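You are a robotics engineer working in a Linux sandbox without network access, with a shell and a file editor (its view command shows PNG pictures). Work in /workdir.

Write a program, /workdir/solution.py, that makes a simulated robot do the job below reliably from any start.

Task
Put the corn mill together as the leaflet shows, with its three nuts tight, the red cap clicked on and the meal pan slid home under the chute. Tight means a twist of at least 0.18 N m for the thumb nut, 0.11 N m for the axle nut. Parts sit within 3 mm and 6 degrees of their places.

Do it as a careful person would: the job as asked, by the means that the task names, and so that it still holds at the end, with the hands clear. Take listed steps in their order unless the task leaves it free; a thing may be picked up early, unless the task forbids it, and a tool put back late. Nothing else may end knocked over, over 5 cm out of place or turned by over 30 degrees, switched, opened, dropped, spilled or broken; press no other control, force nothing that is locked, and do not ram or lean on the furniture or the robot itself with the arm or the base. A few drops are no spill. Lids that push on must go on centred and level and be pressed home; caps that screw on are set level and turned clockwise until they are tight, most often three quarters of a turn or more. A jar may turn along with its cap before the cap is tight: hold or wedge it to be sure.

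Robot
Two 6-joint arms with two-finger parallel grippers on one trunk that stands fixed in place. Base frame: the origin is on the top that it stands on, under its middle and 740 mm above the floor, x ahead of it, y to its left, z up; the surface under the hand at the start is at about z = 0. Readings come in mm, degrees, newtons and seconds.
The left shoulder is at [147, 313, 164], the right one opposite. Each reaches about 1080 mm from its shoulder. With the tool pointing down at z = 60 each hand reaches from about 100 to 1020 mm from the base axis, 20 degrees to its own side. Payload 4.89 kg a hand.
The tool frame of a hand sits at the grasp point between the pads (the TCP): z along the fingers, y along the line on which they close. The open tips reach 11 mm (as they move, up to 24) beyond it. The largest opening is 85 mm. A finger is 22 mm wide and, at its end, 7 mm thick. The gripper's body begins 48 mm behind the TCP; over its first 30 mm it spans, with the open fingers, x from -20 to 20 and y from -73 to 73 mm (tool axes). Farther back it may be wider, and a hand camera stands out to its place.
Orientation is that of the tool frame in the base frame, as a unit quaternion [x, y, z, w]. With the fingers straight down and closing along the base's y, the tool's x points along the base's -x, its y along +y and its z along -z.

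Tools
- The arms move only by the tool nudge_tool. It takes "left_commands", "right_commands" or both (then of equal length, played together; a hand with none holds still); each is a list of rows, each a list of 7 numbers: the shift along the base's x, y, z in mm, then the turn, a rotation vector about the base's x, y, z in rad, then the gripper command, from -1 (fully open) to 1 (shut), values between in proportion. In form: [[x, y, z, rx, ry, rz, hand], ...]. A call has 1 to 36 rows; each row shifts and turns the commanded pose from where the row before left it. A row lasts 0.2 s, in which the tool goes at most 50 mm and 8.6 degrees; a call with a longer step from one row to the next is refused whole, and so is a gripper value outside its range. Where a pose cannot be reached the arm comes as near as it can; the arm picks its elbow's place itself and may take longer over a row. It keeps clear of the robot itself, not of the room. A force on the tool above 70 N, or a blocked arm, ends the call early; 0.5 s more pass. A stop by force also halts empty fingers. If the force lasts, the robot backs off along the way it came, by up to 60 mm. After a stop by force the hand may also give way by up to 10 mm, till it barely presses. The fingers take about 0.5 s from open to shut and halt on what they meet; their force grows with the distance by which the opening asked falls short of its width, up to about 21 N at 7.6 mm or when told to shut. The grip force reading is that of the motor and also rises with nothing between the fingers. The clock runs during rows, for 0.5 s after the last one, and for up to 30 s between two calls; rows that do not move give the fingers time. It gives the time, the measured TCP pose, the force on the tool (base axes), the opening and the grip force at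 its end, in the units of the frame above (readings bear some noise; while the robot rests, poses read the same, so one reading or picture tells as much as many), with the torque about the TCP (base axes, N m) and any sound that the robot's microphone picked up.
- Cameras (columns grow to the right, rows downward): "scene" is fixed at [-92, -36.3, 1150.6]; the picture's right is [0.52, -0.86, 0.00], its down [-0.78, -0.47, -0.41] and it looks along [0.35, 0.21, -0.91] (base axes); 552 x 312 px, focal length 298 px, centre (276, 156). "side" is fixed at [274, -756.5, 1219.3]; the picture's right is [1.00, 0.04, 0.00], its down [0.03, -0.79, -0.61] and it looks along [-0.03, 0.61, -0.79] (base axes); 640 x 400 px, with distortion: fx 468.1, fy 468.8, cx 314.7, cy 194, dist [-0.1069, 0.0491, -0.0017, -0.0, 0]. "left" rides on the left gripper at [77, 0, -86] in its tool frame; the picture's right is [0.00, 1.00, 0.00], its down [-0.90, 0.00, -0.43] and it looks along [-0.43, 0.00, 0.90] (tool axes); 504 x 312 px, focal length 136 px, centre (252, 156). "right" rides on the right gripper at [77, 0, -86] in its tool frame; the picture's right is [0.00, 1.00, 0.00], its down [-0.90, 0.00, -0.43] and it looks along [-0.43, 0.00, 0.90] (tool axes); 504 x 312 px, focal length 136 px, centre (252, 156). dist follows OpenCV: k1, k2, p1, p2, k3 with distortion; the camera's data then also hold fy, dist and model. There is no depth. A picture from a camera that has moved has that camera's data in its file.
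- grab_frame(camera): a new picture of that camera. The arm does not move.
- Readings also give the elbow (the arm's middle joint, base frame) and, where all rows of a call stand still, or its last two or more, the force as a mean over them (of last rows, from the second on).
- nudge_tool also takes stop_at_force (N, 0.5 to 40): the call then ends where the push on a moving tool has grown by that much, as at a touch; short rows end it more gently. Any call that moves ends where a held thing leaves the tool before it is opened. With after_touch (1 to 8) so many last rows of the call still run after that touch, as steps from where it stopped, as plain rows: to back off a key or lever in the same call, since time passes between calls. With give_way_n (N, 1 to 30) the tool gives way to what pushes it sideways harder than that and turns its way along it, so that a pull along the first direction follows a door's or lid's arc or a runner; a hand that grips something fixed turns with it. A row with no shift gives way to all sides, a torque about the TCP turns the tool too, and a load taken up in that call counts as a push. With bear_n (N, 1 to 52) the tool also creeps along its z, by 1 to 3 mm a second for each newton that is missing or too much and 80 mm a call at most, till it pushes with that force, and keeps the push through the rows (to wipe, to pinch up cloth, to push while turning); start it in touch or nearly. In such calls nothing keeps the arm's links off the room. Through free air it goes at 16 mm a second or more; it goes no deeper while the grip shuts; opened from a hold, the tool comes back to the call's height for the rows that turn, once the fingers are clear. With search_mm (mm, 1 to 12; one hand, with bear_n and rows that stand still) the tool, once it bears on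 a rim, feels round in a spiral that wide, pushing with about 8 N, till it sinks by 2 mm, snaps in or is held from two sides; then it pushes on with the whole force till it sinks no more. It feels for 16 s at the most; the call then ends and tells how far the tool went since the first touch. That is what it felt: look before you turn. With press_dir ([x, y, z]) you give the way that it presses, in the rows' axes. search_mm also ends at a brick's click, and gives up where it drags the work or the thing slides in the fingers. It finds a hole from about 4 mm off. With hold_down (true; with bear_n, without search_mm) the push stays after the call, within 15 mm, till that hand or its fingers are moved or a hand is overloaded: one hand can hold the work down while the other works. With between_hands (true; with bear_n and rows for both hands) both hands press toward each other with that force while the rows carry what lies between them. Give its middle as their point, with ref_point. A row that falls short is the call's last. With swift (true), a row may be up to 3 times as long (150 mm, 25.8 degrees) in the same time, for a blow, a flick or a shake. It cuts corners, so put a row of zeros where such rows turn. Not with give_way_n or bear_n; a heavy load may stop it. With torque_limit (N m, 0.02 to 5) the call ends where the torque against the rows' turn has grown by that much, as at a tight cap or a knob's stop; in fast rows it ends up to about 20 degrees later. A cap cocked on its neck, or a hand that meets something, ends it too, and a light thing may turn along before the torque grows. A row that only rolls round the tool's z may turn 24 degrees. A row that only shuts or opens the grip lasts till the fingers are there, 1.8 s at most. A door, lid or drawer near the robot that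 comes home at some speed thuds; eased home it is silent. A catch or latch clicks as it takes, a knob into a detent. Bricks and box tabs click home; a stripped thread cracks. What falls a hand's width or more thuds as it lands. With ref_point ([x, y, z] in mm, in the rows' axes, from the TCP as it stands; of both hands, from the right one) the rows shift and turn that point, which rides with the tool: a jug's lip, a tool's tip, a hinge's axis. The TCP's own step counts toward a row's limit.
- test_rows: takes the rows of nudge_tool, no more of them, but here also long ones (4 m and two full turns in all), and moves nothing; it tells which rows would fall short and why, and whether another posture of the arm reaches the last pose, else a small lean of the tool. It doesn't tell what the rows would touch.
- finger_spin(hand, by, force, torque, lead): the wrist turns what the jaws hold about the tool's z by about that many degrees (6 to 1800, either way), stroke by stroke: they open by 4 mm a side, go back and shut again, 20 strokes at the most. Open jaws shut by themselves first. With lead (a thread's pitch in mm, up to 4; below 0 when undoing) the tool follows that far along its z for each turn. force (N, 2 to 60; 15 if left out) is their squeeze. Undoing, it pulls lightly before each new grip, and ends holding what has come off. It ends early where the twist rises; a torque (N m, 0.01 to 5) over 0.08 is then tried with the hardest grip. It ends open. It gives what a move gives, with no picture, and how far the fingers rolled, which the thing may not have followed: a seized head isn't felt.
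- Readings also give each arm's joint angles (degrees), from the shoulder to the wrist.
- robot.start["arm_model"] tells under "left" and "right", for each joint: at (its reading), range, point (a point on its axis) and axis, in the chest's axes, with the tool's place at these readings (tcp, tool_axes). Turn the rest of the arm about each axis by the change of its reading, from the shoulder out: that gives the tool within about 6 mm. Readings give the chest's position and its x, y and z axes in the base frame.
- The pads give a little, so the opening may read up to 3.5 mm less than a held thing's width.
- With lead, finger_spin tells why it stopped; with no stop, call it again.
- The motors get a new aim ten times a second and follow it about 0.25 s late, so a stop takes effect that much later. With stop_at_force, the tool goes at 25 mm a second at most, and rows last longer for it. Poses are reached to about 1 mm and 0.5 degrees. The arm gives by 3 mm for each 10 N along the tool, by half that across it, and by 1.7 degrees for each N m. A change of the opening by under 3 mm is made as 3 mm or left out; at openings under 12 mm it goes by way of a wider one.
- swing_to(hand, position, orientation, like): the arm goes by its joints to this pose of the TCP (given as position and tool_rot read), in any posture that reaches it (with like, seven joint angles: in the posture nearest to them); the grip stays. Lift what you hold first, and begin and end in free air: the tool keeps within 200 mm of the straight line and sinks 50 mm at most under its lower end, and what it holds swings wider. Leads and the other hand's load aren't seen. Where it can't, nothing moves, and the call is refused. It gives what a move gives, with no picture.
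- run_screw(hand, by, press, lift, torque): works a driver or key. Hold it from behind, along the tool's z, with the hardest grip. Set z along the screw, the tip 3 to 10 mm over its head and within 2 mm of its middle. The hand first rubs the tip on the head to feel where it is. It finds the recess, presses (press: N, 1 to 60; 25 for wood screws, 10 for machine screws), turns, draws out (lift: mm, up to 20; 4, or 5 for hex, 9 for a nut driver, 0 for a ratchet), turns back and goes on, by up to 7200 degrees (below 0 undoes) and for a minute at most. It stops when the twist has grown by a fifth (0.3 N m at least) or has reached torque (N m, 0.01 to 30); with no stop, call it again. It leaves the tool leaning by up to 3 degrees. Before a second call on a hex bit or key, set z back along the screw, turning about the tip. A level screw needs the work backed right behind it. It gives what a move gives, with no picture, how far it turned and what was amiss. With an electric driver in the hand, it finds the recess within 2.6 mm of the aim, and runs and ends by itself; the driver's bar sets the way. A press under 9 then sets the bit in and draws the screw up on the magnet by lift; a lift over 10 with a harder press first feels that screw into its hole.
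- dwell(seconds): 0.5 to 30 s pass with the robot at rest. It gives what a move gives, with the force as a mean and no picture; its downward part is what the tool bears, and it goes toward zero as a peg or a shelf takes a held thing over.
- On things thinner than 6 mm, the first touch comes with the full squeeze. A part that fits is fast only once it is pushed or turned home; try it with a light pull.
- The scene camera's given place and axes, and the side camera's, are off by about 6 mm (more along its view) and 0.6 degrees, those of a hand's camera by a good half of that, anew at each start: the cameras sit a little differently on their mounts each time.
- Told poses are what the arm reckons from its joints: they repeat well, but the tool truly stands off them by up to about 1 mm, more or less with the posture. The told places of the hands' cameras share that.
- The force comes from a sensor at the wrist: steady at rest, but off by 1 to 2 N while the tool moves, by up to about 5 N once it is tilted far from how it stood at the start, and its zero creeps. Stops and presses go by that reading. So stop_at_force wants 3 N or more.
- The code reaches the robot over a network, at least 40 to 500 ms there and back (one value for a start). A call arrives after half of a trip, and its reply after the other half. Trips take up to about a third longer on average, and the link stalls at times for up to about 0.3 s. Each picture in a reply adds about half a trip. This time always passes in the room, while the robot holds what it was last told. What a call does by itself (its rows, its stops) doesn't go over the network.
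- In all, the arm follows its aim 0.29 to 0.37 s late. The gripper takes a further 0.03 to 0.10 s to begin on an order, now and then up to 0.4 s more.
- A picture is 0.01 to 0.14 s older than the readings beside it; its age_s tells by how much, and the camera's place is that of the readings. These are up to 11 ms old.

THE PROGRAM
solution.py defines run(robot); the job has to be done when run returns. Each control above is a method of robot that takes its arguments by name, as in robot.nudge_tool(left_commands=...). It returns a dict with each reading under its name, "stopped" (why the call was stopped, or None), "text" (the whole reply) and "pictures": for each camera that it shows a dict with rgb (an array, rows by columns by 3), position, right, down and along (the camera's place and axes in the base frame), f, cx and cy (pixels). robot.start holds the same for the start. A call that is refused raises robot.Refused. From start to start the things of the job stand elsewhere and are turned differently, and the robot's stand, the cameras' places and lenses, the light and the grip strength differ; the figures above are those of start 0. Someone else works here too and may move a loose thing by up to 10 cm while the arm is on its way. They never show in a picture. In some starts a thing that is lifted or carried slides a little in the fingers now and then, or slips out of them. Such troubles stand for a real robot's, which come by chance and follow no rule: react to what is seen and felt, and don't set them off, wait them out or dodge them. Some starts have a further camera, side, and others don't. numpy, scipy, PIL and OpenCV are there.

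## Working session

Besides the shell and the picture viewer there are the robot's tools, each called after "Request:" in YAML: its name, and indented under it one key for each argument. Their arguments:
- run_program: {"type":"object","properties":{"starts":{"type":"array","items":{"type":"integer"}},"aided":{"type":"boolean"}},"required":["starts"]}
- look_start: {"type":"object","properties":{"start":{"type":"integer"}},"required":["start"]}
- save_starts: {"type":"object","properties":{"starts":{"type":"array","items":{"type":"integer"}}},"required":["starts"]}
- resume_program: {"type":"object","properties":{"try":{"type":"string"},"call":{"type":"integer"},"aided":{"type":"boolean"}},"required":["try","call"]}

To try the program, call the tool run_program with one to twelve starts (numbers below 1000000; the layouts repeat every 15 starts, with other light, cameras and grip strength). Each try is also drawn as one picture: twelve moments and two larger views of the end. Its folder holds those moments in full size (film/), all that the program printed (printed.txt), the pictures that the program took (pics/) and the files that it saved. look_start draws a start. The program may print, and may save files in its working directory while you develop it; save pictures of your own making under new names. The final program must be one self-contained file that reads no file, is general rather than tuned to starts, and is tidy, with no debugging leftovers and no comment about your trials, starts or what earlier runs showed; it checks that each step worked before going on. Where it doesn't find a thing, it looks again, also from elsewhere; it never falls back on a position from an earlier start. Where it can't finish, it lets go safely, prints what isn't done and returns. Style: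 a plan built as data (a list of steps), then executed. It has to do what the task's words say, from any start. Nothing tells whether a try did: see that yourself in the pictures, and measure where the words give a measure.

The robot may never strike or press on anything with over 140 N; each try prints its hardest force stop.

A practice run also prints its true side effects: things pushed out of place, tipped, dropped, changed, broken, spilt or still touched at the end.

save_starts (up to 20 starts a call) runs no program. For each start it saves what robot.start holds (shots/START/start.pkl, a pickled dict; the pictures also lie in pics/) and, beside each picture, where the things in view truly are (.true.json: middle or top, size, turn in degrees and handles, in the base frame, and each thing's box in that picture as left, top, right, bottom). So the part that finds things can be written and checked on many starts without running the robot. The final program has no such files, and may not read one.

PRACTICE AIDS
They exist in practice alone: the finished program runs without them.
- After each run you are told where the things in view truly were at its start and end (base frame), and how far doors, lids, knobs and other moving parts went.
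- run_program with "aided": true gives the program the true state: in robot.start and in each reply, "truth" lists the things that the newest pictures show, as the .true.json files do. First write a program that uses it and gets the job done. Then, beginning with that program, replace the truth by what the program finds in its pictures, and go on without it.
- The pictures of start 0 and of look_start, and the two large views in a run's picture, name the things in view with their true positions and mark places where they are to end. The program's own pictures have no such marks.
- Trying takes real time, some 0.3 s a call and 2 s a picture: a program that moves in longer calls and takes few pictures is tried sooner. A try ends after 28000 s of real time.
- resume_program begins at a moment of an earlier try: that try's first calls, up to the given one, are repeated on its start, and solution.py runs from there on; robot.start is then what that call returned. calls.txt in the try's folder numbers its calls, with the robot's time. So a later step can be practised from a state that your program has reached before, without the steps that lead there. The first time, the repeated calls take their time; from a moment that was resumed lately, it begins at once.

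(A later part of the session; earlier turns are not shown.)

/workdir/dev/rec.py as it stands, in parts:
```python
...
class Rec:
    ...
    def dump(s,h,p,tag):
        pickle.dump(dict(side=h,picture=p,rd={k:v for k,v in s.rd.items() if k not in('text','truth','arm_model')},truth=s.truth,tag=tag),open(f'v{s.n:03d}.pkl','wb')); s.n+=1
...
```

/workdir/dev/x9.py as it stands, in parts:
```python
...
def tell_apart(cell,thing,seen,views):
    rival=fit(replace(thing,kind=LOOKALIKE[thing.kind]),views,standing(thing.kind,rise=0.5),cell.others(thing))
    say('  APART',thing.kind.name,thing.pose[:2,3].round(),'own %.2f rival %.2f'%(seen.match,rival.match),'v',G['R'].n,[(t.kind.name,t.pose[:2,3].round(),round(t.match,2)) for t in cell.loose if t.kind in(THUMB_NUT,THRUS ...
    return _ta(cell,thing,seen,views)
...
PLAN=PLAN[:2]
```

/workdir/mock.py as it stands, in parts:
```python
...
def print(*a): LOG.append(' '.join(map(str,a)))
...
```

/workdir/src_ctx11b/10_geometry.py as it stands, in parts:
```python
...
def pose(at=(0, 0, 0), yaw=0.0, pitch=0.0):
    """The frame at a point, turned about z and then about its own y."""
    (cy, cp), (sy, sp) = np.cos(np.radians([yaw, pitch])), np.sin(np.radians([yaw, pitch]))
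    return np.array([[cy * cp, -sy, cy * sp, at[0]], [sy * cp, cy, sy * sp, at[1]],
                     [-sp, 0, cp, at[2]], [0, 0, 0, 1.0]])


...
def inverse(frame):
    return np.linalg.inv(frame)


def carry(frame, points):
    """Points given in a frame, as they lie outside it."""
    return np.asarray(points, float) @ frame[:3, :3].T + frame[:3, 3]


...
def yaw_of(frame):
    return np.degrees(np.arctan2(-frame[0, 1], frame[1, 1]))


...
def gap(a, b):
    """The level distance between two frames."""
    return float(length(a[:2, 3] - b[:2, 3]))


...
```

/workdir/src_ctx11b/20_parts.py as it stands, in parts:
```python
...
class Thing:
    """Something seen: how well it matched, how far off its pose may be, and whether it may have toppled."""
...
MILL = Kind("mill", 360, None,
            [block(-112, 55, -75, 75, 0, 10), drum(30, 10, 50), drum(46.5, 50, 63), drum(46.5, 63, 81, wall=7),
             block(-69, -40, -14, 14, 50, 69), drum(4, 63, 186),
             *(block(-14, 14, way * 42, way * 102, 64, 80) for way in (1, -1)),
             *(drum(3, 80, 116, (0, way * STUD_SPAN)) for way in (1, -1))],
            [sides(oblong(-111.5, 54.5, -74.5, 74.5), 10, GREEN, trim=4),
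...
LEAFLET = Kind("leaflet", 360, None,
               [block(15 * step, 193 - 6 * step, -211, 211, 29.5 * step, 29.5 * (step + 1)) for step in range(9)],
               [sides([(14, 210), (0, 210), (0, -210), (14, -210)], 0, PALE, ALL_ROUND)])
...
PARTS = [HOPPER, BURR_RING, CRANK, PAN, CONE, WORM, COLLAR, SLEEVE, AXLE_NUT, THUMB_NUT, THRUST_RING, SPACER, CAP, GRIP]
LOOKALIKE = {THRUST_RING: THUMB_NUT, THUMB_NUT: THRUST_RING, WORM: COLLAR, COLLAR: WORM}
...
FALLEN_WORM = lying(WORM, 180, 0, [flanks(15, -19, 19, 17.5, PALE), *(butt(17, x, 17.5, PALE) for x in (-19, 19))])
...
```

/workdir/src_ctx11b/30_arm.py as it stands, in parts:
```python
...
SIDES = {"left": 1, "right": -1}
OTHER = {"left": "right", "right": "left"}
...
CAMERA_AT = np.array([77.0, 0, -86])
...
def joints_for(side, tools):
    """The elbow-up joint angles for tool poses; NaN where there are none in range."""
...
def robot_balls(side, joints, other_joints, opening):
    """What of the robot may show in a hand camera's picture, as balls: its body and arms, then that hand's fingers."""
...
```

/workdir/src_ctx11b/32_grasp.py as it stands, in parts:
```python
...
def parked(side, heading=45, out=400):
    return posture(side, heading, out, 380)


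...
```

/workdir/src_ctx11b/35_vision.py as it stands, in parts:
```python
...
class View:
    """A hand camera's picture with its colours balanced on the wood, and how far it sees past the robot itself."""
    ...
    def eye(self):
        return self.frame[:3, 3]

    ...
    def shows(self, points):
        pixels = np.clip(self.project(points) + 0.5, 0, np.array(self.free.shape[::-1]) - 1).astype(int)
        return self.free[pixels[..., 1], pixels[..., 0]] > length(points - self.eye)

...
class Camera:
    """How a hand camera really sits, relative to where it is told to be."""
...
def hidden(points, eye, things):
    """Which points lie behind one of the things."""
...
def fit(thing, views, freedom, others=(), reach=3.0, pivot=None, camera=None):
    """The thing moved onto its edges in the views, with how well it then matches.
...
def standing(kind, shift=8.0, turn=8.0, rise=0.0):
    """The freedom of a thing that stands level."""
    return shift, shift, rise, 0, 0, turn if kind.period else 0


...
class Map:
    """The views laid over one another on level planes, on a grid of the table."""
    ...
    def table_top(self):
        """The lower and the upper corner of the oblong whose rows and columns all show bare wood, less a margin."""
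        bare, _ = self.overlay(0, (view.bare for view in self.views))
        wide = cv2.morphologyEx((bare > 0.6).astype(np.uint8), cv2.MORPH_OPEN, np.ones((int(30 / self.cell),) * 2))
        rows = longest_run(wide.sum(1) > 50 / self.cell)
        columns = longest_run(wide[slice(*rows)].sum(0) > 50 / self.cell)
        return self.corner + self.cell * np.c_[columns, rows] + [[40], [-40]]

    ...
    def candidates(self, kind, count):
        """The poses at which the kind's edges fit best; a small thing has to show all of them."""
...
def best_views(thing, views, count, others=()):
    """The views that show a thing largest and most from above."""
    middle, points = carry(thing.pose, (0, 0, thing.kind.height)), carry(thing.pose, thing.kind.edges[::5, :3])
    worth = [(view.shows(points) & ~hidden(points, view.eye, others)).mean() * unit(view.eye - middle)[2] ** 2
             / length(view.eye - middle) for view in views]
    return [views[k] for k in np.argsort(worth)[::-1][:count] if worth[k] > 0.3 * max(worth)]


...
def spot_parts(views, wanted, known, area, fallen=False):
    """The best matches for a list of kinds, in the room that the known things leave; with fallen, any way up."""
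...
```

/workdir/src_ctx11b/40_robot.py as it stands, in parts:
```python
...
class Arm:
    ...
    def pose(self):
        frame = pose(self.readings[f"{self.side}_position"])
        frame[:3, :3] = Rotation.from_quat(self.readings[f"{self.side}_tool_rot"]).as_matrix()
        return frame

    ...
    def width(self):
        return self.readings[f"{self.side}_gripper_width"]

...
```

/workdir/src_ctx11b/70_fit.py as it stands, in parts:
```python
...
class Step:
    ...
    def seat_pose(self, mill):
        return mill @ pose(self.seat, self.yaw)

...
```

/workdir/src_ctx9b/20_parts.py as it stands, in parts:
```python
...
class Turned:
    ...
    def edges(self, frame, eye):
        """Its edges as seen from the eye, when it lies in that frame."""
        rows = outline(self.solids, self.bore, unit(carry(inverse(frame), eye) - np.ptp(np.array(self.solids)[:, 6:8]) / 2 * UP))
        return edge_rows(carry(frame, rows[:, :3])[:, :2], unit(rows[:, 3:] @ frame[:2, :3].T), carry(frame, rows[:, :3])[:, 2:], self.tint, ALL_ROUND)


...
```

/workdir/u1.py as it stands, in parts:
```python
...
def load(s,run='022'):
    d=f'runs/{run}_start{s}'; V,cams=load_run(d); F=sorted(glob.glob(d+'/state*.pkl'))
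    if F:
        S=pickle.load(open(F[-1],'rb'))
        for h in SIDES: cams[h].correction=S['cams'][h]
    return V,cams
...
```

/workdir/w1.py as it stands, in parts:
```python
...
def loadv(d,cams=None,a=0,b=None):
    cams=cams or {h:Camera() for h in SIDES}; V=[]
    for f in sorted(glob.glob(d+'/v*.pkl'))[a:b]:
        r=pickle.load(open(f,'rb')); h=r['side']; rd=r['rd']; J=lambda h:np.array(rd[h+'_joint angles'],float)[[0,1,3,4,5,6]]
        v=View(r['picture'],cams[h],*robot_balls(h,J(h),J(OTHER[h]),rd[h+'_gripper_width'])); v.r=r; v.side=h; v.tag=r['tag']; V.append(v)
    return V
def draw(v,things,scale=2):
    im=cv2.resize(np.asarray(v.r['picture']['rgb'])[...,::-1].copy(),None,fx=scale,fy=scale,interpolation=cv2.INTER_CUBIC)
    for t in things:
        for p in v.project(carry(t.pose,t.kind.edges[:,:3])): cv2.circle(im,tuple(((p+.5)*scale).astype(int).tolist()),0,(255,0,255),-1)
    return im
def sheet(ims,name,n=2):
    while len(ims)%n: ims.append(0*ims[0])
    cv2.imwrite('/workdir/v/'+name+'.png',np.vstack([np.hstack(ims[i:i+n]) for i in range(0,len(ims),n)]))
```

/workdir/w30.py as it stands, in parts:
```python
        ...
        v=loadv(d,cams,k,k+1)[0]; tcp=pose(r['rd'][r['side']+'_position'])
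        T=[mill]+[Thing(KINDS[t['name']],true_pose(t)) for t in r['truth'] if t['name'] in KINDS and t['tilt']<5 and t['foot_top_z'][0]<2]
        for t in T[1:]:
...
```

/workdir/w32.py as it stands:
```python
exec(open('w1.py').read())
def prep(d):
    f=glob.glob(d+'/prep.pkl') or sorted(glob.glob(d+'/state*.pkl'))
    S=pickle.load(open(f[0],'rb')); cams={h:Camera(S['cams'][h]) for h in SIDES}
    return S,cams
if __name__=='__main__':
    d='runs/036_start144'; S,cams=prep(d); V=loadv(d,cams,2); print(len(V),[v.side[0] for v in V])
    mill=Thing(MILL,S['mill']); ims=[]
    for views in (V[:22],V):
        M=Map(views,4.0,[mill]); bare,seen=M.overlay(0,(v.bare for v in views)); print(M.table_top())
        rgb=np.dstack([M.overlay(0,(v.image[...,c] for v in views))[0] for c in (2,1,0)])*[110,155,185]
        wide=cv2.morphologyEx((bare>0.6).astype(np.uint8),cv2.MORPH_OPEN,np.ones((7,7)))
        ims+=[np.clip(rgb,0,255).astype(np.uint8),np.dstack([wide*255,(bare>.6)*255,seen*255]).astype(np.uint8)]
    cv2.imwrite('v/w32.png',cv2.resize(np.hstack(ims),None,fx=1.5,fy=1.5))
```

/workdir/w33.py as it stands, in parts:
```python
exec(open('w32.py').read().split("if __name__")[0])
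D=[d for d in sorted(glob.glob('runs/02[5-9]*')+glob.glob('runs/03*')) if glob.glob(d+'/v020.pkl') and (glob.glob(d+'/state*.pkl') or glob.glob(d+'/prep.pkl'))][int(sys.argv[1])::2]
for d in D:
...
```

Request:
run_program:
  starts: [157,148]
  aided: true

```text
start 157: the program ran to its end; ended at 260 s after 118 calls; force stops 0; side effects: none; picture: runs/038_start157/film.png
truly, at the start (base frame, mm): thrust ring middle [313.0, 11.0, 4.0], turned 72.0 degrees; square drive sleeve middle [202.0, -264.0, 50.0], turned -13.0 degrees; cone burr middle [101.0, 235.0, 12.0], turned 109.0 degrees; feed worm middle [225.0, 203.0, 19.0], turned 47.0 degrees; burr ring middle [334.0, 192.0, 6.0], turned -89.0 degrees; corn hopper middle [407.0, -373.0, 28.0], turned 157.0 degrees; stud spacer middle [308.0, -243.0, 4.0], turned 39.0 degrees; stud spacer middle [487.0, -108.0, 4.0], turned 122.0 degrees; spacing collar middle [202.0, 78.0, 8.0], turned -164.0 degrees; mill crank middle [482.0, 228.0, 29.0], turned -106.0 degrees; crank grip middle [442.0, -24.0, 20.0], turned 178.0 degrees; meal pan middle [322.0, -514.0, 16.0], turned -8.0 degrees; thumb nut middle [176.0, -328.0, 8.0], turned -41.0 degrees; thumb nut middle [169.0, -400.0, 8.0], turned -102.0 degrees; grip cap middle [400.0, -124.0, 7.0], turned -21.0 degrees; axle nut middle [133.0, -9.0, 10.0], turned -101.0 degrees
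truly, at the end (base frame, mm): thrust ring middle [310.0, -120.0, 67.0], turned 84.0 degrees; square drive sleeve middle [202.0, -264.0, 50.0], turned -13.0 degrees; cone burr middle [101.0, 235.0, 12.0], turned 109.0 degrees; feed worm middle [225.0, 203.0, 19.0], turned 47.0 degrees; burr ring middle [334.0, 192.0, 6.0], turned -89.0 degrees; corn hopper middle [407.0, -373.0, 28.0], turned 157.0 degrees; stud spacer middle [308.0, -243.0, 4.0], turned 39.0 degrees; stud spacer middle [487.0, -108.0, 4.0], turned 122.0 degrees; spacing collar middle [202.0, 78.0, 8.0], turned -164.0 degrees; mill crank middle [482.0, 228.0, 29.0], turned -106.0 degrees; crank grip middle [442.0, -24.0, 20.0], turned 178.0 degrees; meal pan middle [237.0, -120.0, 26.0], turned 90.0 degrees; thumb nut middle [176.0, -328.0, 8.0], turned -41.0 degrees; thumb nut middle [169.0, -400.0, 8.0], turned -102.0 degrees; grip cap middle [400.0, -124.0, 7.0], turned -21.0 degrees; axle nut middle [133.0, -9.0, 10.0], turned -101.0 degrees

start 148: the program ran to its end; ended at 228 s after 106 calls; force stops 0; side effects: none; picture: runs/038_start148/film.png
truly, at the start (base frame, mm): thrust ring middle [159.0, 6.0, 4.0], turned -155.0 degrees; square drive sleeve middle [150.0, 112.0, 50.0], turned 104.0 degrees; cone burr middle [554.0, 317.0, 12.0], turned -49.0 degrees; feed worm middle [121.0, 264.0, 19.0], turned 7.0 degrees; burr ring middle [342.0, 270.0, 6.0], turned -94.0 degrees; corn hopper middle [439.0, -397.0, 28.0], turned -105.0 degrees; stud spacer middle [210.0, -199.0, 4.0], turned 22.0 degrees; stud spacer middle [289.0, 114.0, 4.0], turned -18.0 degrees; spacing collar middle [367.0, 473.0, 8.0], turned -131.0 degrees; mill crank middle [478.0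, 308.0, 29.0], turned -88.0 degrees; crank grip middle [183.0, -310.0, 20.0], turned -131.0 degrees; meal pan middle [56.0, -205.0, 16.0], turned -83.0 degrees; thumb nut middle [452.0, 24.0, 8.0], turned -1.0 degrees; thumb nut middle [405.0, -59.0, 8.0], turned 157.0 degrees; grip cap middle [404.0, -161.0, 7.0], turned -76.0 degrees; axle nut middle [368.0, 107.0, 10.0], turned 14.0 degrees
truly, at the end (base frame, mm): thrust ring middle [310.0, -20.0, 67.0], turned 155.0 degrees; square drive sleeve middle [150.0, 112.0, 50.0], turned 104.0 degrees; cone burr middle [554.0, 317.0, 12.0], turned -49.0 degrees; feed worm middle [121.0, 264.0, 19.0], turned 7.0 degrees; burr ring middle [342.0, 270.0, 6.0], turned -94.0 degrees; corn hopper middle [439.0, -397.0, 28.0], turned -105.0 degrees; stud spacer middle [210.0, -199.0, 4.0], turned 22.0 degrees; stud spacer middle [289.0, 114.0, 4.0], turned -18.0 degrees; spacing collar middle [367.0, 473.0, 8.0], turned -131.0 degrees; mill crank middle [478.0, 308.0, 29.0], turned -88.0 degrees; crank grip middle [183.0, -310.0, 20.0], turned -131.0 degrees; meal pan middle [237.0, -19.0, 26.0], turned -90.0 degrees; thumb nut middle [452.0, 24.0, 8.0], turned -1.0 degrees; thumb nut middle [405.0, -59.0, 8.0], turned 157.0 degrees; grip cap middle [404.0, -161.0, 7.0], turned -76.0 degrees; axle nut middle [368.0, 107.0, 10.0], turned 14.0 degrees
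```

```bash
cd /workdir && for d in runs/038*; do grep "APART\|!!\|PICK\|loose" $d/log.txt | sed 's/array//g; s/np.float64//g' | cut -c1-700; echo; done; cat > w36.py <<'EOF'
exec(open('w32.py').read().split("if __name__")[0]); import collections
K={k.name:k for k in PARTS}
def true_pose(t): return pose((*t['centre'][:2],0),t['yaw'])
D=[d for d in sorted(glob.glob('runs/02[5-9]*')+glob.glob('runs/03*')) if glob.glob(d+'/v020.pkl') and (glob.glob(d+'/state*.pkl'))][int(sys.argv[1])::2]
for d in D:
    S,cams=prep(d); mill=Thing(MILL,S['mill']); F=sorted(glob.glob(d+'/v*.pkl')); R=[]
    for k,f in enumerate(F):
        r=pickle.load(open(f,'rb'))
        if r['tag'][5:] in ('thrust ring','thumb nut','feed worm','spacing collar') and r['tag'].startswith('pick') and r['truth']:
            h=r['side']; z=r['rd'][h+'_position'][2]
            if z<62 and r['rd'][h+'_gripper_width']>40:
                V=loadv(d,cams,k-1,k+1); tcp=pose(r['rd'][h+'_position'])
                T=[t for v in V for t in v.r['truth'] if t['name'] in K and t['tilt']<5 and t['foot_top_z'][0]<2]
                if not T: continue
                t=min(T,key=lambda t:gap(true_pose(t),tcp)); kind=K[t['name']]
                if kind not in LOOKALIKE or gap(true_pose(t),tcp)>35: continue
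                th=Thing(kind,true_pose(t)); O=[mill]+[Thing(K[u['name']],true_pose(u)) for u in V[0].r['truth'] if u['name'] in K and K[u['name']].radius<45 and u['foot_top_z'][0]<2 and gap(true_pose(u),th.pose)>10]
                a,b=(fit(replace(th,kind=q),V,standing(kind,rise=.5),O).match for q in (kind,LOOKALIKE[kind]))
                pts=carry(th.pose,kind.edges[:,:3])
                print(kind.name.split()[-1],'%.2f'%(a-b),'own %.2f rival %.2f'%(a,b),'shown',[round(float((v.shows(pts)&~hidden(pts,v.eye,O)).mean()),2) for v in V],d[5:],k,flush=True)
EOF
export OMP_NUM_THREADS=1 OPENBLAS_NUM_THREADS=1; (timeout 560 python w36.py 0 > a.txt 2>&1 & timeout 560 python w36.py 1 > b.txt 2>&1; wait); for k in ring nut worm collar; do cat a.txt b.txt | grep "^$k" | wc -l;  cat a.txt b.txt | grep "^$k" | sort -k2 -n | head -5; done; tail -3 a.txt
```

```text
[95] loose [('corn hopper', ([ 440., -398.]), (0.81)), ('burr ring', ([342., 272.]), (0.7)), ('thumb nut', ([162.,   6.]), (0.75)), ('cone burr', ([554., 319.]), (0.74)), ('feed worm', ([120., 266.]), (0.71)), ('mill crank', ([477., 326.]), (0.59)), ('thumb nut', ([453.,  25.]), (0.67)), ('crank grip', ([ 184., -310.]), (0.65)), ('stud spacer', ([290., 115.]), (0.63)), ('spacing collar', ([366., 474.]), (0.56)), ('thrust ring', ([406., -59.]), (0.55)), ('stud spacer', ([ 211., -199.]), (0.53)), ('square drive sleeve', ([150., 113.]), (0.53)), ('meal pan', ([  57., -206.]), (0.41)), ('grip cap', ([ 404., -161.]), (0.5)), ('axle nut', ([368., 105.]), (0.34))]
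[135] PICK meal pan [  57. -206.] left lean 0 worth 12.7 park 90 call 50
[167] PICK thrust ring [406. -59.] left lean 0 worth 13.0 park 90 call 70
[170]   APART thrust ring [407. -58.] own 0.51 rival 0.81 v 30 [('thumb nut', ([162.,   6.]), (0.75)), ('thumb nut', ([453.,  25.]), (0.67)), ('thrust ring', ([407., -58.]), (0.55))]
[170] !! thrust ring: that is a thumb nut
[177] PICK thrust ring [453.  25.] left lean 0 worth 13.1 park 90 call 78
[181]   APART thrust ring [454.  26.] own 0.47 rival 0.82 v 32 [('thumb nut', ([162.,   6.]), (0.75)), ('thrust ring', ([454.,  26.]), (0.67)), ('thumb nut', ([406., -57.]), 1.0)]
[181] !! thrust ring: that is a thumb nut
[190] PICK thrust ring [162.   6.] left lean 0 worth 12.9 park 90 call 86
[193]   APART thrust ring [160.   7.] own 0.75 rival 0.59 v 34 [('thrust ring', ([160.,   7.]), (0.75)), ('thumb nut', ([453.,  26.]), 1.0), ('thumb nut', ([406., -57.]), 1.0)]

[99] loose [('corn hopper', ([ 408., -373.]), (0.73)), ('mill crank', ([488., 244.]), (0.71)), ('burr ring', ([335., 191.]), (0.68)), ('stud spacer', ([ 488., -108.]), (0.76)), ('thrust ring', ([314.,  10.]), (0.69)), ('thumb nut', ([ 170., -400.]), (0.68)), ('feed worm', ([226., 202.]), (0.62)), ('meal pan', ([ 322., -514.]), (0.51)), ('thumb nut', ([ 177., -328.]), (0.61)), ('grip cap', ([ 400., -125.]), (0.59)), ('cone burr', ([101., 234.]), (0.57)), ('spacing collar', ([203.,  79.]), (0.56)), ('square drive sleeve', ([ 203., -264.]), (0.54)), ('stud spacer', ([ 310., -244.]), (0.53)), ('crank grip', ([444., -24.]), (0.49)), ('axle nut', ([135., -10.]), (0.49))]
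[130] PICK meal pan [ 322. -514.] right lean 0 worth 13.7 park 45 call 51
[162] PICK thrust ring [314.  10.] right lean 0 worth 8.9 park 45 call 71
[165]   APART thrust ring [313.  11.] own 0.59 rival 0.74 v 31 [('thrust ring', ([313.,  11.]), (0.69)), ('thumb nut', ([ 170., -400.]), (0.68)), ('thumb nut', ([ 177., -328.]), (0.61))]
[165] !! thrust ring: that is a thumb nut
[189] PICK thrust ring [ 177. -328.] left lean 0 worth 8.6 park 160 call 81
[192]   APART thrust ring [ 175. -329.] own 0.41 rival 0.75 v 33 [('thumb nut', ([312.,   8.]), 1.0), ('thumb nut', ([ 170., -400.]), (0.68)), ('thrust ring', ([ 175., -329.]), (0.61))]
[192] !! thrust ring: that is a thumb nut
[202] PICK thrust ring [ 170. -400.] left lean 17 worth 12.7 park 160 call 89
[205]   APART thrust ring [ 166. -402.] own 0.32 rival 0.44 v 35 [('thumb nut', ([312.,   8.]), 1.0), ('thrust ring', ([ 166., -402.]), (0.68)), ('thumb nut', ([ 176., -329.]), 1.0)]
[205] !! thrust ring: that is a thumb nut
[220] PICK thrust ring [312.   8.] left lean 0 worth 7.0 park 160 call 98
[223]   APART thrust ring [314.  11.] own 0.65 rival 0.58 v 37 [('thrust ring', ([314.,  11.]), 1.0), ('thumb nut', ([ 169., -400.]), 1.0), ('thumb nut', ([ 176., -329.]), 1.0)]

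26
ring -0.15 own 0.57 rival 0.73 shown [0.8, 0.29] 038_start157 30
ring 0.06 own 0.64 rival 0.58 shown [0.78, 0.0] 038_start157 36
ring 0.09 own 0.72 rival 0.62 shown [0.8, 0.25] 027_start67 29
ring 0.11 own 0.64 rival 0.52 shown [0.8, 0.0] 027_start61 29
ring 0.11 own 0.78 rival 0.67 shown [1.0, 1.0] 027_start64 29
57
nut 0.19 own 0.55 rival 0.36 shown [1.0, 1.0] 027_start64 70
nut 0.19 own 0.59 rival 0.40 shown [1.0, 1.0] 030_start119 64
nut 0.21 own 0.56 rival 0.35 shown [1.0, 1.0] 027_start70 67
nut 0.21 own 0.61 rival 0.40 shown [1.0, 1.0] 030_start129 75
nut 0.22 own 0.65 rival 0.44 shown [1.0, 1.0] 036_start147 71
24
worm 0.29 own 0.40 rival 0.10 shown [1.0, 1.0] 030_start111 47
worm 0.42 own 0.57 rival 0.15 shown [1.0, 1.0] 030_start109 49
worm 0.42 own 0.59 rival 0.16 shown [1.0, 1.0] 027_start70 43
worm 0.49 own 0.65 rival 0.16 shown [1.0, 1.0] 027_start60 53
worm 0.50 own 0.63 rival 0.13 shown [1.0, 1.0] 030_start118 43
21
collar 0.71 own 0.76 rival 0.05 shown [1.0, 1.0] 030_start118 71
collar 0.71 own 0.84 rival 0.13 shown [1.0, 1.0] 027_start61 77
collar 0.74 own 0.77 rival 0.02 shown [1.0, 1.0] 030_start116 80
collar 0.74 own 0.80 rival 0.06 shown [1.0, 1.0] 030_start113 72
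collar 0.74 own 0.86 rival 0.12 shown [1.0, 1.0] 027_start61 74
nut 0.36 own 0.76 rival 0.41 shown [1.0, 1.0] 038_start157 32
nut 0.28 own 0.43 rival 0.16 shown [1.0, 1.0] 038_start157 34
ring 0.06 own 0.64 rival 0.58 shown [0.78, 0.0] 038_start157 36
```

```bash
cd /workdir && tail -62 runs/037_start161/calls.txt | tr '\n' ';' | sed 's/_tool//g; s/_frame//g'; ls runs/037_start161/pics | grep png | tail -22 | tr '\n' ' '; grep -l "FALLEN_" *.py | tr '\n' ' '; grep -n "def true_kind" -A12 w2*.py w1*.py | head -30
```

```text
219 501.0 s nudge;220 504.2 s nudge;221 504.4 s grab;222 507.9 s nudge;223 508.0 s grab;224 511.7 s nudge;225 511.9 s grab;226 515.6 s nudge;227 515.8 s grab;228 518.3 s nudge;229 518.5 s grab;230 524.9 s nudge;231 525.0 s grab;232 562.3 s nudge;233 566.1 s nudge;234 566.3 s grab;235 568.8 s nudge;236 568.9 s grab;237 571.3 s nudge;238 571.4 s grab;239 573.8 s nudge;240 573.9 s grab;241 576.9 s nudge;242 577.0 s grab;243 579.8 s nudge;244 583.6 s nudge;245 583.7 s grab;246 586.3 s nudge;247 586.4 s grab;248 588.8 s nudge;249 588.9 s grab;250 591.2 s nudge;251 591.4 s grab;252 594.3 s nudge;253 594.5 s grab;254 625.9 s nudge;255 629.1 s nudge;256 629.3 s grab;257 632.8 s nudge;258 633.0 s grab;259 636.7 s nudge;260 636.9 s grab;261 640.6 s nudge;262 640.8 s grab;263 643.3 s nudge;264 643.5 s grab;265 649.6 s nudge;266 649.8 s grab;267 687.0 s nudge;268 690.2 s nudge;269 690.4 s grab;270 693.9 s nudge;271 694.1 s grab;272 697.8 s nudge;273 698.0 s grab;274 701.7 s nudge;275 701.9 s grab;276 704.4 s nudge;277 704.6 s grab;278 711.0 s nudge;279 711.1 s grab;280 748.2 s nudge;271_left.png 273_left.png 275_left.png 277_left.png 279_left.png 282_right.png 284_right.png 286_right.png 288_right.png 291_right.png 295_left.png 297_left.png 299_left.png 301_left.png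 303_left.png 305_left.png 309_right.png 311_right.png 313_right.png 315_right.png 317_right.png 319_right.png solution.py tidy1.py w25.py w27.py w28.py w31.py w17.py:3:def true_kind(t):
w17.py-4-    part=KINDS[t['name']]
w17.py-5-    if t['tilt']<20: return part
w17.py-6-    return next((k for k in FALLEN if k.part is part and k.name.startswith('upturned' if t['tilt']>160 else 'fallen')),None)
w17.py-7-def cached():
w17.py-8-    f='/tmp/groups.pkl'
w17.py-9-    if not os.path.exists(f):
w17.py-10-        L=[]
w17.py-11-        for d,name,t,A,B,known in groups(DIRS):
w17.py-12-            for v in A+B: v.r={'picture':v.r['picture']}
w17.py-13-            L.append((d,name,t,A,B,[(k.kind.name,k.pose,k.doubt) for k in known]))
w17.py-14-        pickle.dump(L,open(f,'wb'))
w17.py-15-    K=dict(KINDS,mill=MILL)
```

```bash
cd /workdir && cat > tl.py <<'EOF'
"""views of a tidy run"""
exec(open('/workdir/w1.py').read()); import json,time
MOUNT=pose(CAMERA_AT); MOUNT[:3,:3]=Rotation.from_matrix(np.array([[0,1,0],[-.9,0,-.43],[-.43,0,.9]]).T).as_matrix()
def tidy_views(d,a,b,cams,width=85):
    V=[]
    for f in sorted(glob.glob(f'/workdir/runs/{d}/pics/*.png')):
        k,h=f.split('/')[-1][:-4].split('_'); k=int(k)
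        if h in SIDES and a<=k<=b:
            p=json.load(open(f[:-3]+'json')); p['rgb']=cv2.imread(f)[...,::-1]
            C=pose(p['position']); C[:3,:3]=Rotation.from_matrix(np.array([p['right'],p['down'],p['along']]).T).as_matrix()
            J=joints_for(h,C@inverse(MOUNT))[0]
            if not np.isfinite(J).all(): continue
            v=View(p,cams[h],*robot_balls(h,J,parked(OTHER[h]),width)); v.side=h; v.k=k; v.r={'picture':p}; V.append(v)
    return V
def tidy_cams(d,mill_at):
    cams={h:Camera() for h in SIDES}; V=tidy_views(d,1,70,cams); mill=Thing(MILL,pose((*mill_at,0)))
    for h in SIDES:
        W=[v for v in V if v.side==h]; W=[v for v in W if v.eye[2]<400][:8]
        for views,reach in ((W[:6],5),(W,2)): m=fit(mill,views,standing(MILL,rise=.7),reach=reach,camera=cams[h])
        print(h,m.pose[:3,3],m.match)
    return cams,replace(m,doubt=0),V
def find_leaflet(V,mill):
    L=Map(V,4.0,[mill]).candidates(LEAFLET,1)[0]; return replace(fit(L,best_views(L,V,5),standing(LEAFLET),reach=4),doubt=3)
def show(T): return [(t.kind.name,t.pose[:2,3].round().tolist(),round(yaw_of(t.pose)),round(float(t.match),2)) for t in T]
EOF
cat > w37.py <<'EOF'
exec(open('tl.py').read())
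d='037_start161'; cams,mill,V=tidy_cams(d,(310,-20)); leaf=find_leaflet(V,mill); table=Map(V,4.0,[mill]).table_top(); print(show([leaf]),table)
fixed=[mill,leaf]+[Thing(s.kind,s.seat_pose(mill.pose),doubt=0) for s in PLAN[:4]]
S=tidy_views(d,200,400,cams); print([(v.k,v.side[0],v.eye.round().tolist()) for v in S])
pickle.dump((S,[(t.kind.name,t.pose,t.doubt) for t in fixed],table),open('/tmp/s161.pkl','wb'))
EOF
python w37.py | fold -w 200
```

```text
left [310.14 -19.65   0.01] 0.7275624471169407
right [309.71 -20.62   0.06] 0.662011718217204
[('leaflet', [517.0, -38.0], -2, 0.71)] [[ -36. -608.]
 [ 724.  572.]]
[(201, 'l', [236.0, 321.0, 250.0]), (203, 'l', [310.0, 245.0, 249.0]), (206, 'l', [240.0, 155.0, 249.0]), (209, 'l', [314.0, 79.0, 250.0]), (212, 'l', [244.0, -10.0, 251.0]), (214, 'l', [318.0, -87.0,
 250.0]), (217, 'l', [402.0, 132.0, 299.0]), (220, 'l', [171.0, 151.0, 300.0]), (222, 'l', [251.0, 351.0, 299.0]), (224, 'l', [431.0, 421.0, 299.0]), (226, 'l', [231.0, 581.0, 298.0]), (229, 'r', [402
.0, -132.0, 295.0]), (231, 'r', [171.0, -153.0, 294.0]), (233, 'r', [250.0, -352.0, 295.0]), (236, 'r', [432.0, -422.0, 295.0]), (238, 'r', [230.0, -582.0, 294.0]), (242, 'l', [99.0, 622.0, 299.0]), (
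244, 'l', [401.0, 601.0, 299.0]), (246, 'l', [328.0, 252.0, 278.0]), (248, 'l', [120.0, 221.0, 278.0]), (250, 'l', [200.0, 22.0, 299.0]), (253, 'l', [398.0, -1.0, 319.0]), (257, 'r', [99.0, -621.0, 29
5.0]), (259, 'r', [402.0, -603.0, 295.0]), (261, 'r', [328.0, -253.0, 275.0]), (263, 'r', [119.0, -223.0, 275.0]), (265, 'r', [201.0, -22.0, 295.0]), (267, 'r', [397.0, 1.0, 315.0]), (271, 'l', [401.0
, 131.0, 299.0]), (273, 'l', [171.0, 151.0, 298.0]), (275, 'l', [250.0, 352.0, 298.0]), (277, 'l', [431.0, 422.0, 299.0]), (279, 'l', [230.0, 582.0, 298.0]), (282, 'r', [402.0, -132.0, 295.0]), (284, 
'r', [170.0, -152.0, 295.0]), (286, 'r', [249.0, -352.0, 295.0]), (288, 'r', [431.0, -423.0, 296.0]), (291, 'r', [229.0, -583.0, 294.0]), (295, 'l', [99.0, 622.0, 298.0]), (297, 'l', [401.0, 601.0, 29
9.0]), (299, 'l', [328.0, 253.0, 279.0]), (301, 'l', [121.0, 221.0, 278.0]), (303, 'l', [202.0, 21.0, 298.0]), (305, 'l', [398.0, -1.0, 319.0]), (309, 'r', [98.0, -622.0, 295.0]), (311, 'r', [401.0, -
603.0, 295.0]), (313, 'r', [327.0, -252.0, 274.0]), (315, 'r', [119.0, -223.0, 275.0]), (317, 'r', [200.0, -23.0, 295.0]), (319, 'r', [397.0, 1.0, 315.0])]
```

```bash
cd /workdir && cat > w38.py <<'EOF'
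exec(open('tl.py').read())
K=dict({k.name:k for k in PARTS+[MILL,LEAFLET]})
S,F,table=pickle.load(open('/tmp/s161.pkl','rb')); fixed=[Thing(K[n],p,doubt=q) for n,p,q in F]
unf=[k for k in PARTS for _ in range(k.count-sum(t.kind is k for t in fixed))]
for a,b in ((217,238),(217,267),(271,319)):
    t0=time.time(); V=[v for v in S if a<=v.k<=b]; L=spot_parts(V,unf,fixed,table,True); print(a,b,len(L),len(unf),show(L),time.time()-t0)
V=[v for v in S if 217<=v.k<=267]
for yaw in (-139,-49):
    t=Thing(FALLEN_WORM,pose((477,-260,0),yaw)); B=best_views(t,V,4,fixed); print(yaw,[v.k for v in B],show([fit(t,B,standing(t.kind),fixed,reach=2)]),[round(fit(t,[v],standing(t.kind),fixed,reach=2).match,2) for v in B])
print(show(Map(V,2.0,fixed,table).candidates(FALLEN_WORM,7)))
t=Thing(FALLEN_WORM,pose((477,-260,0),-49)); sheet([draw(v,[t],2) for v in B],'w38')
EOF
python w38.py | fold -w 200
```

```text
217 238 11 12 [('mill crank', [506.0, 335.0], 84, 0.8), ('burr ring', [322.0, 271.0], 97, 0.75), ('thumb nut', [453.0, 18.0], 0, 0.82), ('spacing collar', [204.0, 200.0], 88, 0.8), ('corn hopper', [44
7.0, -381.0], 128, 0.69), ('stud spacer', [184.0, 42.0], 0, 0.74), ('stud spacer', [156.0, -125.0], 0, 0.72), ('crank grip', [78.0, -83.0], 0, 0.66), ('fallen grip cap', [253.0, -169.0], -1, 0.66), ('
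thumb nut', [288.0, -470.0], 0, 0.61), ('axle nut', [388.0, -222.0], 0, 0.56)] 23.12952423095703
217 267 12 12 [('burr ring', [322.0, 271.0], 97, 0.83), ('mill crank', [506.0, 335.0], 84, 0.79), ('stud spacer', [156.0, -125.0], 0, 0.83), ('corn hopper', [447.0, -381.0], 128, 0.72), ('crank grip',
 [78.0, -83.0], 0, 0.78), ('thumb nut', [452.0, 18.0], 0, 0.76), ('spacing collar', [204.0, 201.0], 81, 0.75), ('stud spacer', [184.0, 42.0], 0, 0.68), ('thumb nut', [288.0, -470.0], 0, 0.62), ('falle
n grip cap', [252.0, -168.0], 87, 0.62), ('axle nut', [388.0, -224.0], 0, 0.53), ('fallen feed worm', [478.0, -260.0], 126, 0.31)] 26.026897430419922
271 319 12 12 [('burr ring', [322.0, 271.0], 97, 0.81), ('mill crank', [505.0, 335.0], 84, 0.74), ('corn hopper', [447.0, -381.0], 128, 0.73), ('stud spacer', [156.0, -124.0], 0, 0.82), ('spacing coll
ar', [204.0, 201.0], 85, 0.75), ('thumb nut', [452.0, 18.0], 0, 0.75), ('crank grip', [78.0, -83.0], 0, 0.74), ('fallen grip cap', [252.0, -168.0], 87, 0.66), ('stud spacer', [184.0, 42.0], 0, 0.66), 
('thumb nut', [288.0, -470.0], 0, 0.65), ('axle nut', [388.0, -223.0], 0, 0.53), ('fallen feed worm', [478.0, -260.0], 123, 0.33)] 25.748899936676025
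-139 [261, 229, 236, 233] [('fallen feed worm', [477.0, -260.0], -141, 0.16)] [np.float64(0.21), np.float64(0.23), np.float64(0.25), np.float64(0.14)]
-49 [261, 229, 236, 233] [('fallen feed worm', [477.0, -260.0], -49, 0.31)] [np.float64(0.34), np.float64(0.36), np.float64(0.42), np.float64(0.25)]
[('fallen feed worm', [478.0, -260.0], 124, 0.48), ('fallen feed worm', [312.0, 352.0], 93, 0.39), ('fallen feed worm', [206.0, 200.0], 0, 0.38), ('fallen feed worm', [332.0, 194.0], 93, 0.37), ('fall
en feed worm', [316.0, 316.0], 93, 0.27), ('fallen feed worm', [328.0, 228.0], 93, 0.27), ('fallen feed worm', [356.0, 270.0], 93, 0.26)]
```

View /workdir/v/w38.png

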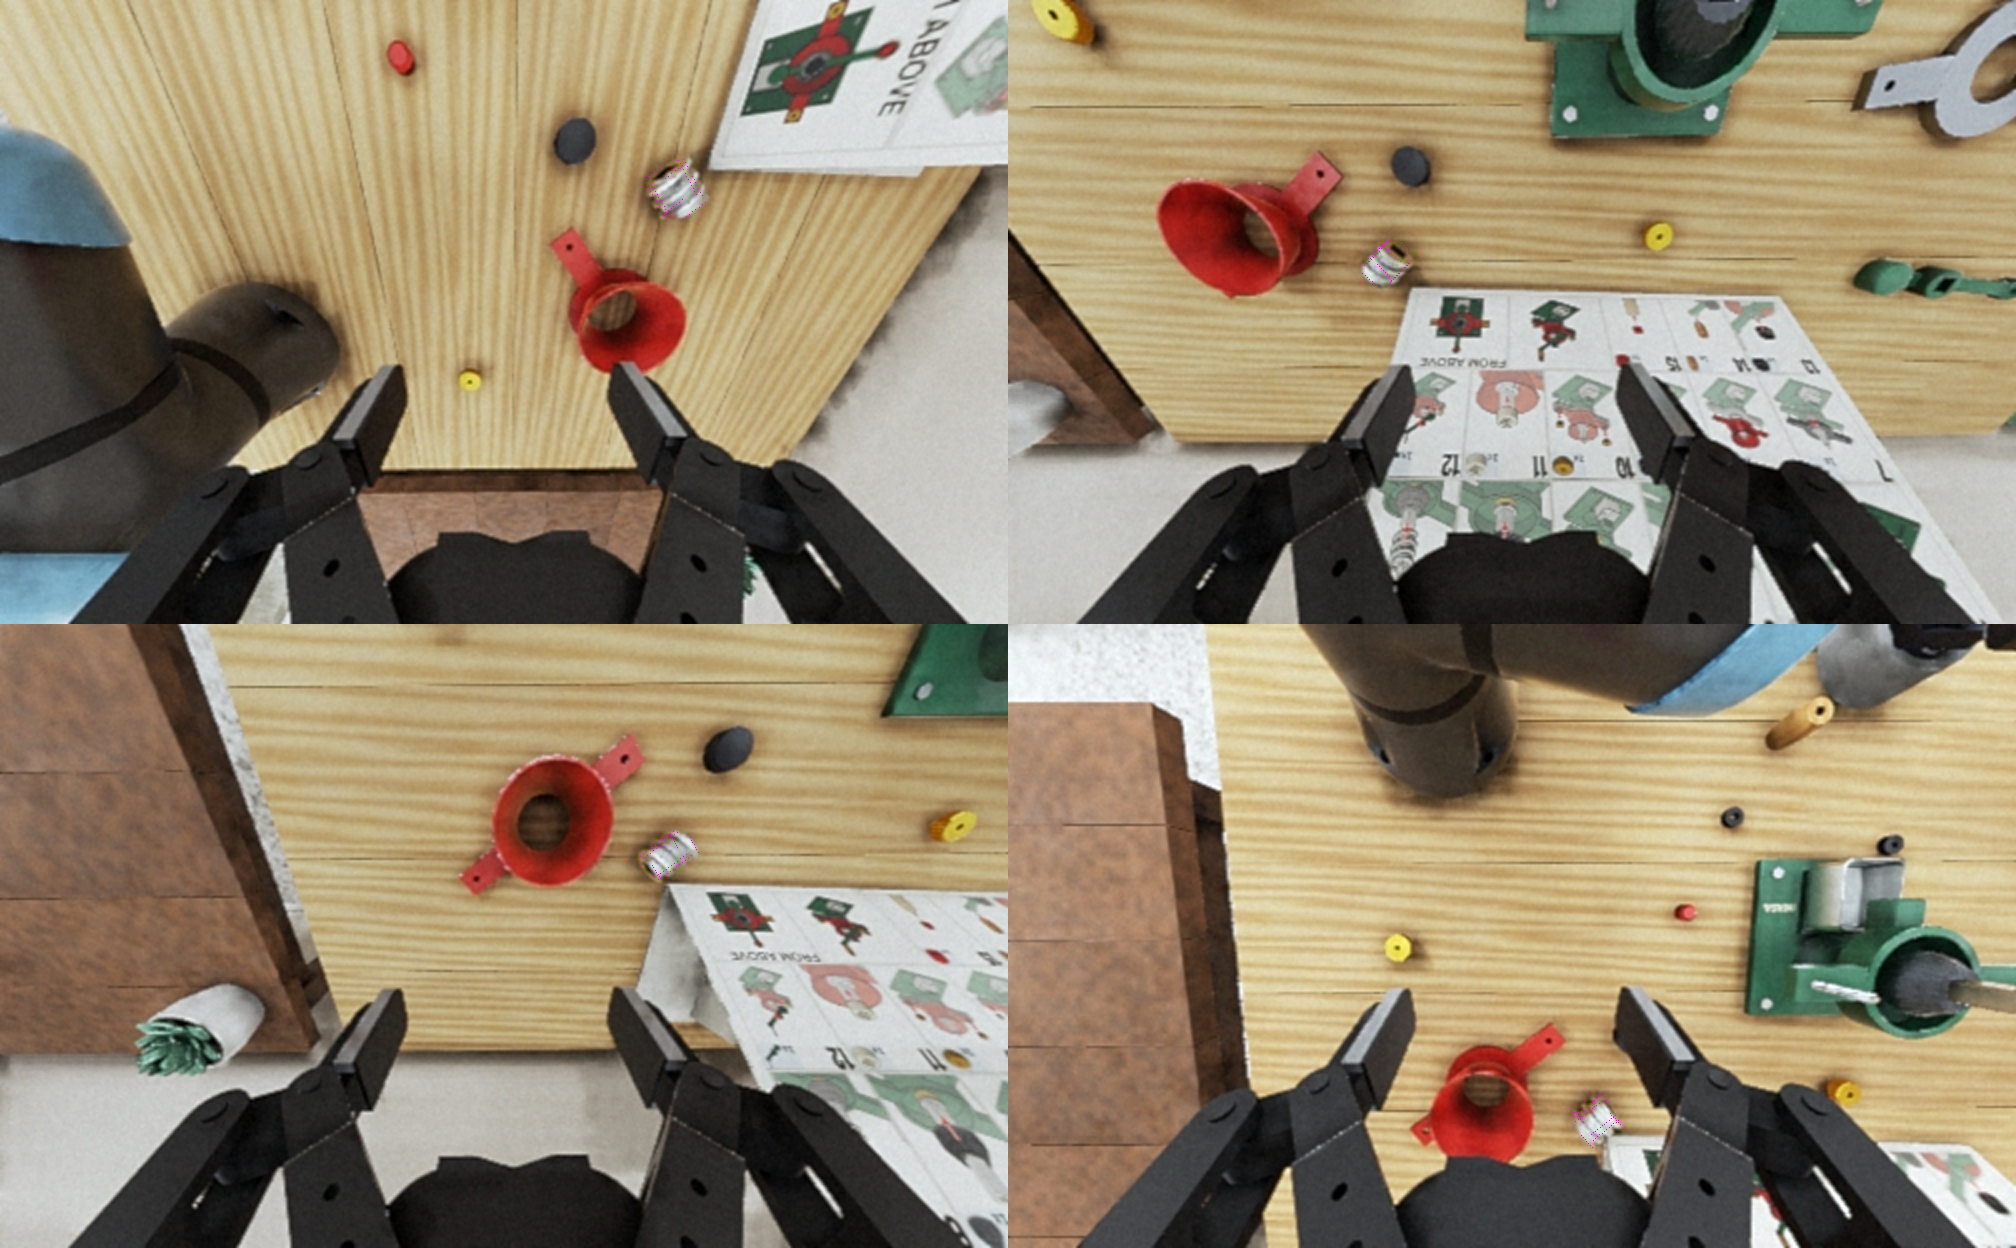

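```bash
cd /workdir && cat runs/031*/printed.txt runs/035*/printed.txt runs/037*/printed.txt | cut -c1-110 | sed 's/stopped in row [0-9]* (.* hand)//' | sort | uniq -c | sort -rn | head -50; echo; grep -h "has been moved\|no longer where" runs/0[12]*/log.txt runs/030*/log.txt 2>/dev/null | sed 's/\[[0-9]*\]//' | sort | uniq -c; cat dev/x7.py; head -30 w17.py; sed -n 1,25p w16.py
```

```text
     13 crank grip: the crank grip has been moved
     11 thrust ring: that is a thumb nut
      9 grip cap: the arms are in each other's way
      3 stud spacer: the stud spacer was not gripped
      3 mill crank: the mill crank did not come up with the hand
      3 meal pan: the meal pan was not gripped
      3 crank grip: the fingers met something over the crank grip
      3 crank grip: the crank grip did not come up with the hand
      2 thumb nut: the thumb nut did not come up with the hand
      2 meal pan: the pan does not slide home
      2 feed worm: the feed worm did not come up with the hand
      2 corn hopper: the corn hopper did not come up with the hand
      2 cone burr: the cone burr did not come up with the hand
      2 burr ring: the burr ring did not come up with the hand
      2 Not done: crank grip, grip cap (the crank grip could not be fitted)
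      1 thumb nut: the thumb nut was not gripped
      1 thrust ring: the thrust ring is no longer where it was
      1 stud spacer: the stud spacer did not come up with the hand
      1 square drive sleeve: the right arm did not arrive: : the held thing left the tool
      1 square drive sleeve: the left arm did not arrive: : the held thing left the tool;
      1 mill crank: the mill crank was not gripped
      1 meal pan: the pan does not stand between its rails
      1 meal pan: the meal pan has slid down the fingers
      1 meal pan: the meal pan did not come up with the hand
      1 meal pan: the left arm did not arrive: : the held thing left the tool; the comman
      1 grip cap: the hand has no way to the seat of the grip cap
      1 feed worm: the left arm did not arrive: : the held thing left the tool; the comma
      1 crank grip: the crank grip was not gripped
      1 crank grip: the crank grip is not between the fingers
      1 crank grip: the crank grip is no longer where it was
      1 crank grip: the crank grip has slid down the fingers
      1 cone burr: the left arm did not arrive: : the held thing left the tool; the comma
      1 burr ring: the left arm did not arrive: : the held thing left the tool; the comma
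      1 burr ring: the burr ring was not gripped
      1 burr ring: the burr ring has been moved
      1 burr ring: the burr ring does not sit in the fingers as it did
      1 The hands could not be parked: the arms are in each other's way
      1 Not done: thrust ring, square drive sleeve, cone burr, feed worm, burr ring, corn hopper, stud spacer, stud sp
      1 Not done: grip cap (the grip cap could not be fitted)
      1 Not done: feed worm, burr ring, corn hopper, stud spacer, stud spacer, thumb nut, thumb nut, spacing collar, m
      1 Not done: corn hopper, stud spacer, stud spacer, thumb nut, thumb nut, spacing collar, mill crank, axle nut, c

      2  !! cone burr: the cone burr has been moved
      1  !! corn hopper the corn hopper has been moved
      1  !! feed worm: the feed worm has been moved
      2  !! meal pan: the meal pan has been moved
      1  !! mill crank the mill crank has been moved
      1  !! mill crank: the mill crank has been moved
      1  !! square drive sleeve the square drive sleeve is no longer where it was
      1  !! square drive sleeve: the square drive sleeve has been moved
      2  !! square drive sleeve: the square drive sleeve is no longer where it was
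      2  !! thrust ring: the thrust ring has been moved
      6  !! thumb nut: the thumb nut is no longer where it was
class Enough(Exception): pass
def dropping(cell,side,step):
    arm=cell.arms[side]; kind=step.kind; G['drops']=G.get('drops',0)+1
    if G['drops']>DROPS:
        put_back(cell,side); raise Enough
    seats,shifts=alike(kind,step.seat_pose(cell.mill.pose)),step.shifts(cell.mill.pose)
    paths=[p for p in (cell.path(side,shifted(tool_for(arm,s),shifts[-1])) for s in seats[::max(len(seats)//4,1)]) if p is not None]
    path=list(min(paths,key=len)); k=min(int(G['rng'].choice(ROWS)),len(path)//2)
    while k and gap(path[k],cell.mill.pose)<170: k-=1
    rows=arm.commands(arm.aim,path[:k+4]); hand=1-2*(kind.hold.width+4)/85
    for r in rows[k:]: r[6]=hand
    arm.call('nudge_tool',**{side+'_commands':rows}); arm.aim=arm.pose; arm.stay()
    say('DROP',kind.name,'row',k,'at',(path[k]@arm.load.pose)[:3,3].round())
    raise Setback('dropped')
def _se1(r,s,cell,side,kind,places):
    T=[(t['centre'],t['yaw'],t['tilt']) for t in G['R'].truth if t['name']==kind.part.name]
    say('SEARCH',[(t.kind.name,t.pose[:2,3].round(),round(yaw_of(t.pose)),round(t.match,2)) for t in cell.loose if t.kind.part is kind.part],'true',T)
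_search=Cell.search
def search(self,*a):
    G['R'].tag='search '+a[1].part.name; _search(self,*a); _se1(0,0,self,*a)
Cell.search=search
def _sd1(r,s,cell,side,goal): say('  set down',cell.loose[-1].kind.name,goal[:2,3].round(),'lean %.0f'%(180-lean_of(cell.arms[side].pose)))
wrapf('set_down',None,_sd1)
def run(robot):
    G['R']=R=Rec(robot); cell=Cell(R); G['rng']=np.random.default_rng(int(abs(robot.start['left_position'][0]*1000+robot.start['right_position'][1]*10)))
    try:
        cell.prepare()
        for kind in ORDER:
            step=replace(next(s for s in PLAN if s.kind is kind),skill=dropping); G['drops']=0
            try: carry_out(cell,step)
            except Enough: say('OK',kind.name)
            except Stuck as e: say('STUCK',e); clear_hands(cell)
    except Exception: say('CRASH',traceback.format_exc())
    say('END')
exec(open('w12.py').read().split("if __name__")[0])
import os
def true_kind(t):
    part=KINDS[t['name']]
    if t['tilt']<20: return part
    return next((k for k in FALLEN if k.part is part and k.name.startswith('upturned' if t['tilt']>160 else 'fallen')),None)
def cached():
    f='/tmp/groups.pkl'
    if not os.path.exists(f):
        L=[]
        for d,name,t,A,B,known in groups(DIRS):
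            for v in A+B: v.r={'picture':v.r['picture']}
            L.append((d,name,t,A,B,[(k.kind.name,k.pose,k.doubt) for k in known]))
        pickle.dump(L,open(f,'wb'))
    K=dict(KINDS,mill=MILL)
    return [(d,name,t,A,B,[Thing(K[n],p,doubt=q) for n,p,q in known]) for d,name,t,A,B,known in pickle.load(open(f,'rb'))]
def crop(v,things,at,half=22,s=4):
    c=v.project(np.array(at,float)).round(); im=cv2.resize(cv2.getRectSubPix(np.asarray(v.r['picture']['rgb'])[...,::-1].copy(),(2*half+1,)*2,tuple(map(float,c))),None,fx=s,fy=s,interpolation=cv2.INTER_CUBIC)
    for t in things:
        e=EdgeSight(v,t).edges
        for p in v.project(carry(t.pose,e[:,:3])): cv2.circle(im,tuple(((p-c+half+.5)*s).astype(int).tolist()),1,(255,255,0),-1)
    return im
if __name__=='__main__':
    ims=[]
    for d,name,t,A,B,known in cached():
        if name not in sys.argv[1].split(',') or len(A)<2: continue
        K=true_kind(t); c=np.array(t['centre'],float); P=pose((*c[:2],0))
        if K is None: continue
        area=around([P],200,np.array([[-30,-600],[720,600]])); M=Map(A,2.,known,area); out=[]; best=None
        for kind in [K.part]+[k for k in FALLEN if k.part is K.part]:
exec(open('w14.py').read().split("if __name__=='__main__':\n  ims")[0])
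ims=[]
for d in ('113','129','139','t73'):
    d=sorted(glob.glob('runs/03[02]*'+d))[0]; V,mill=survey_views(d); V0=[v for v in loadv(d) if v.tag=='cal']
    for v in (V[8],V0[8]):
        im=np.asarray(v.r['picture']['rgb'])[...,::-1].copy(); im[v.free==0]=im[v.free==0]//2+[0,0,100]; ims.append(cv2.resize(im[120:],None,fx=1.4,fy=1.4))
sheet(ims,'w16',2)
```

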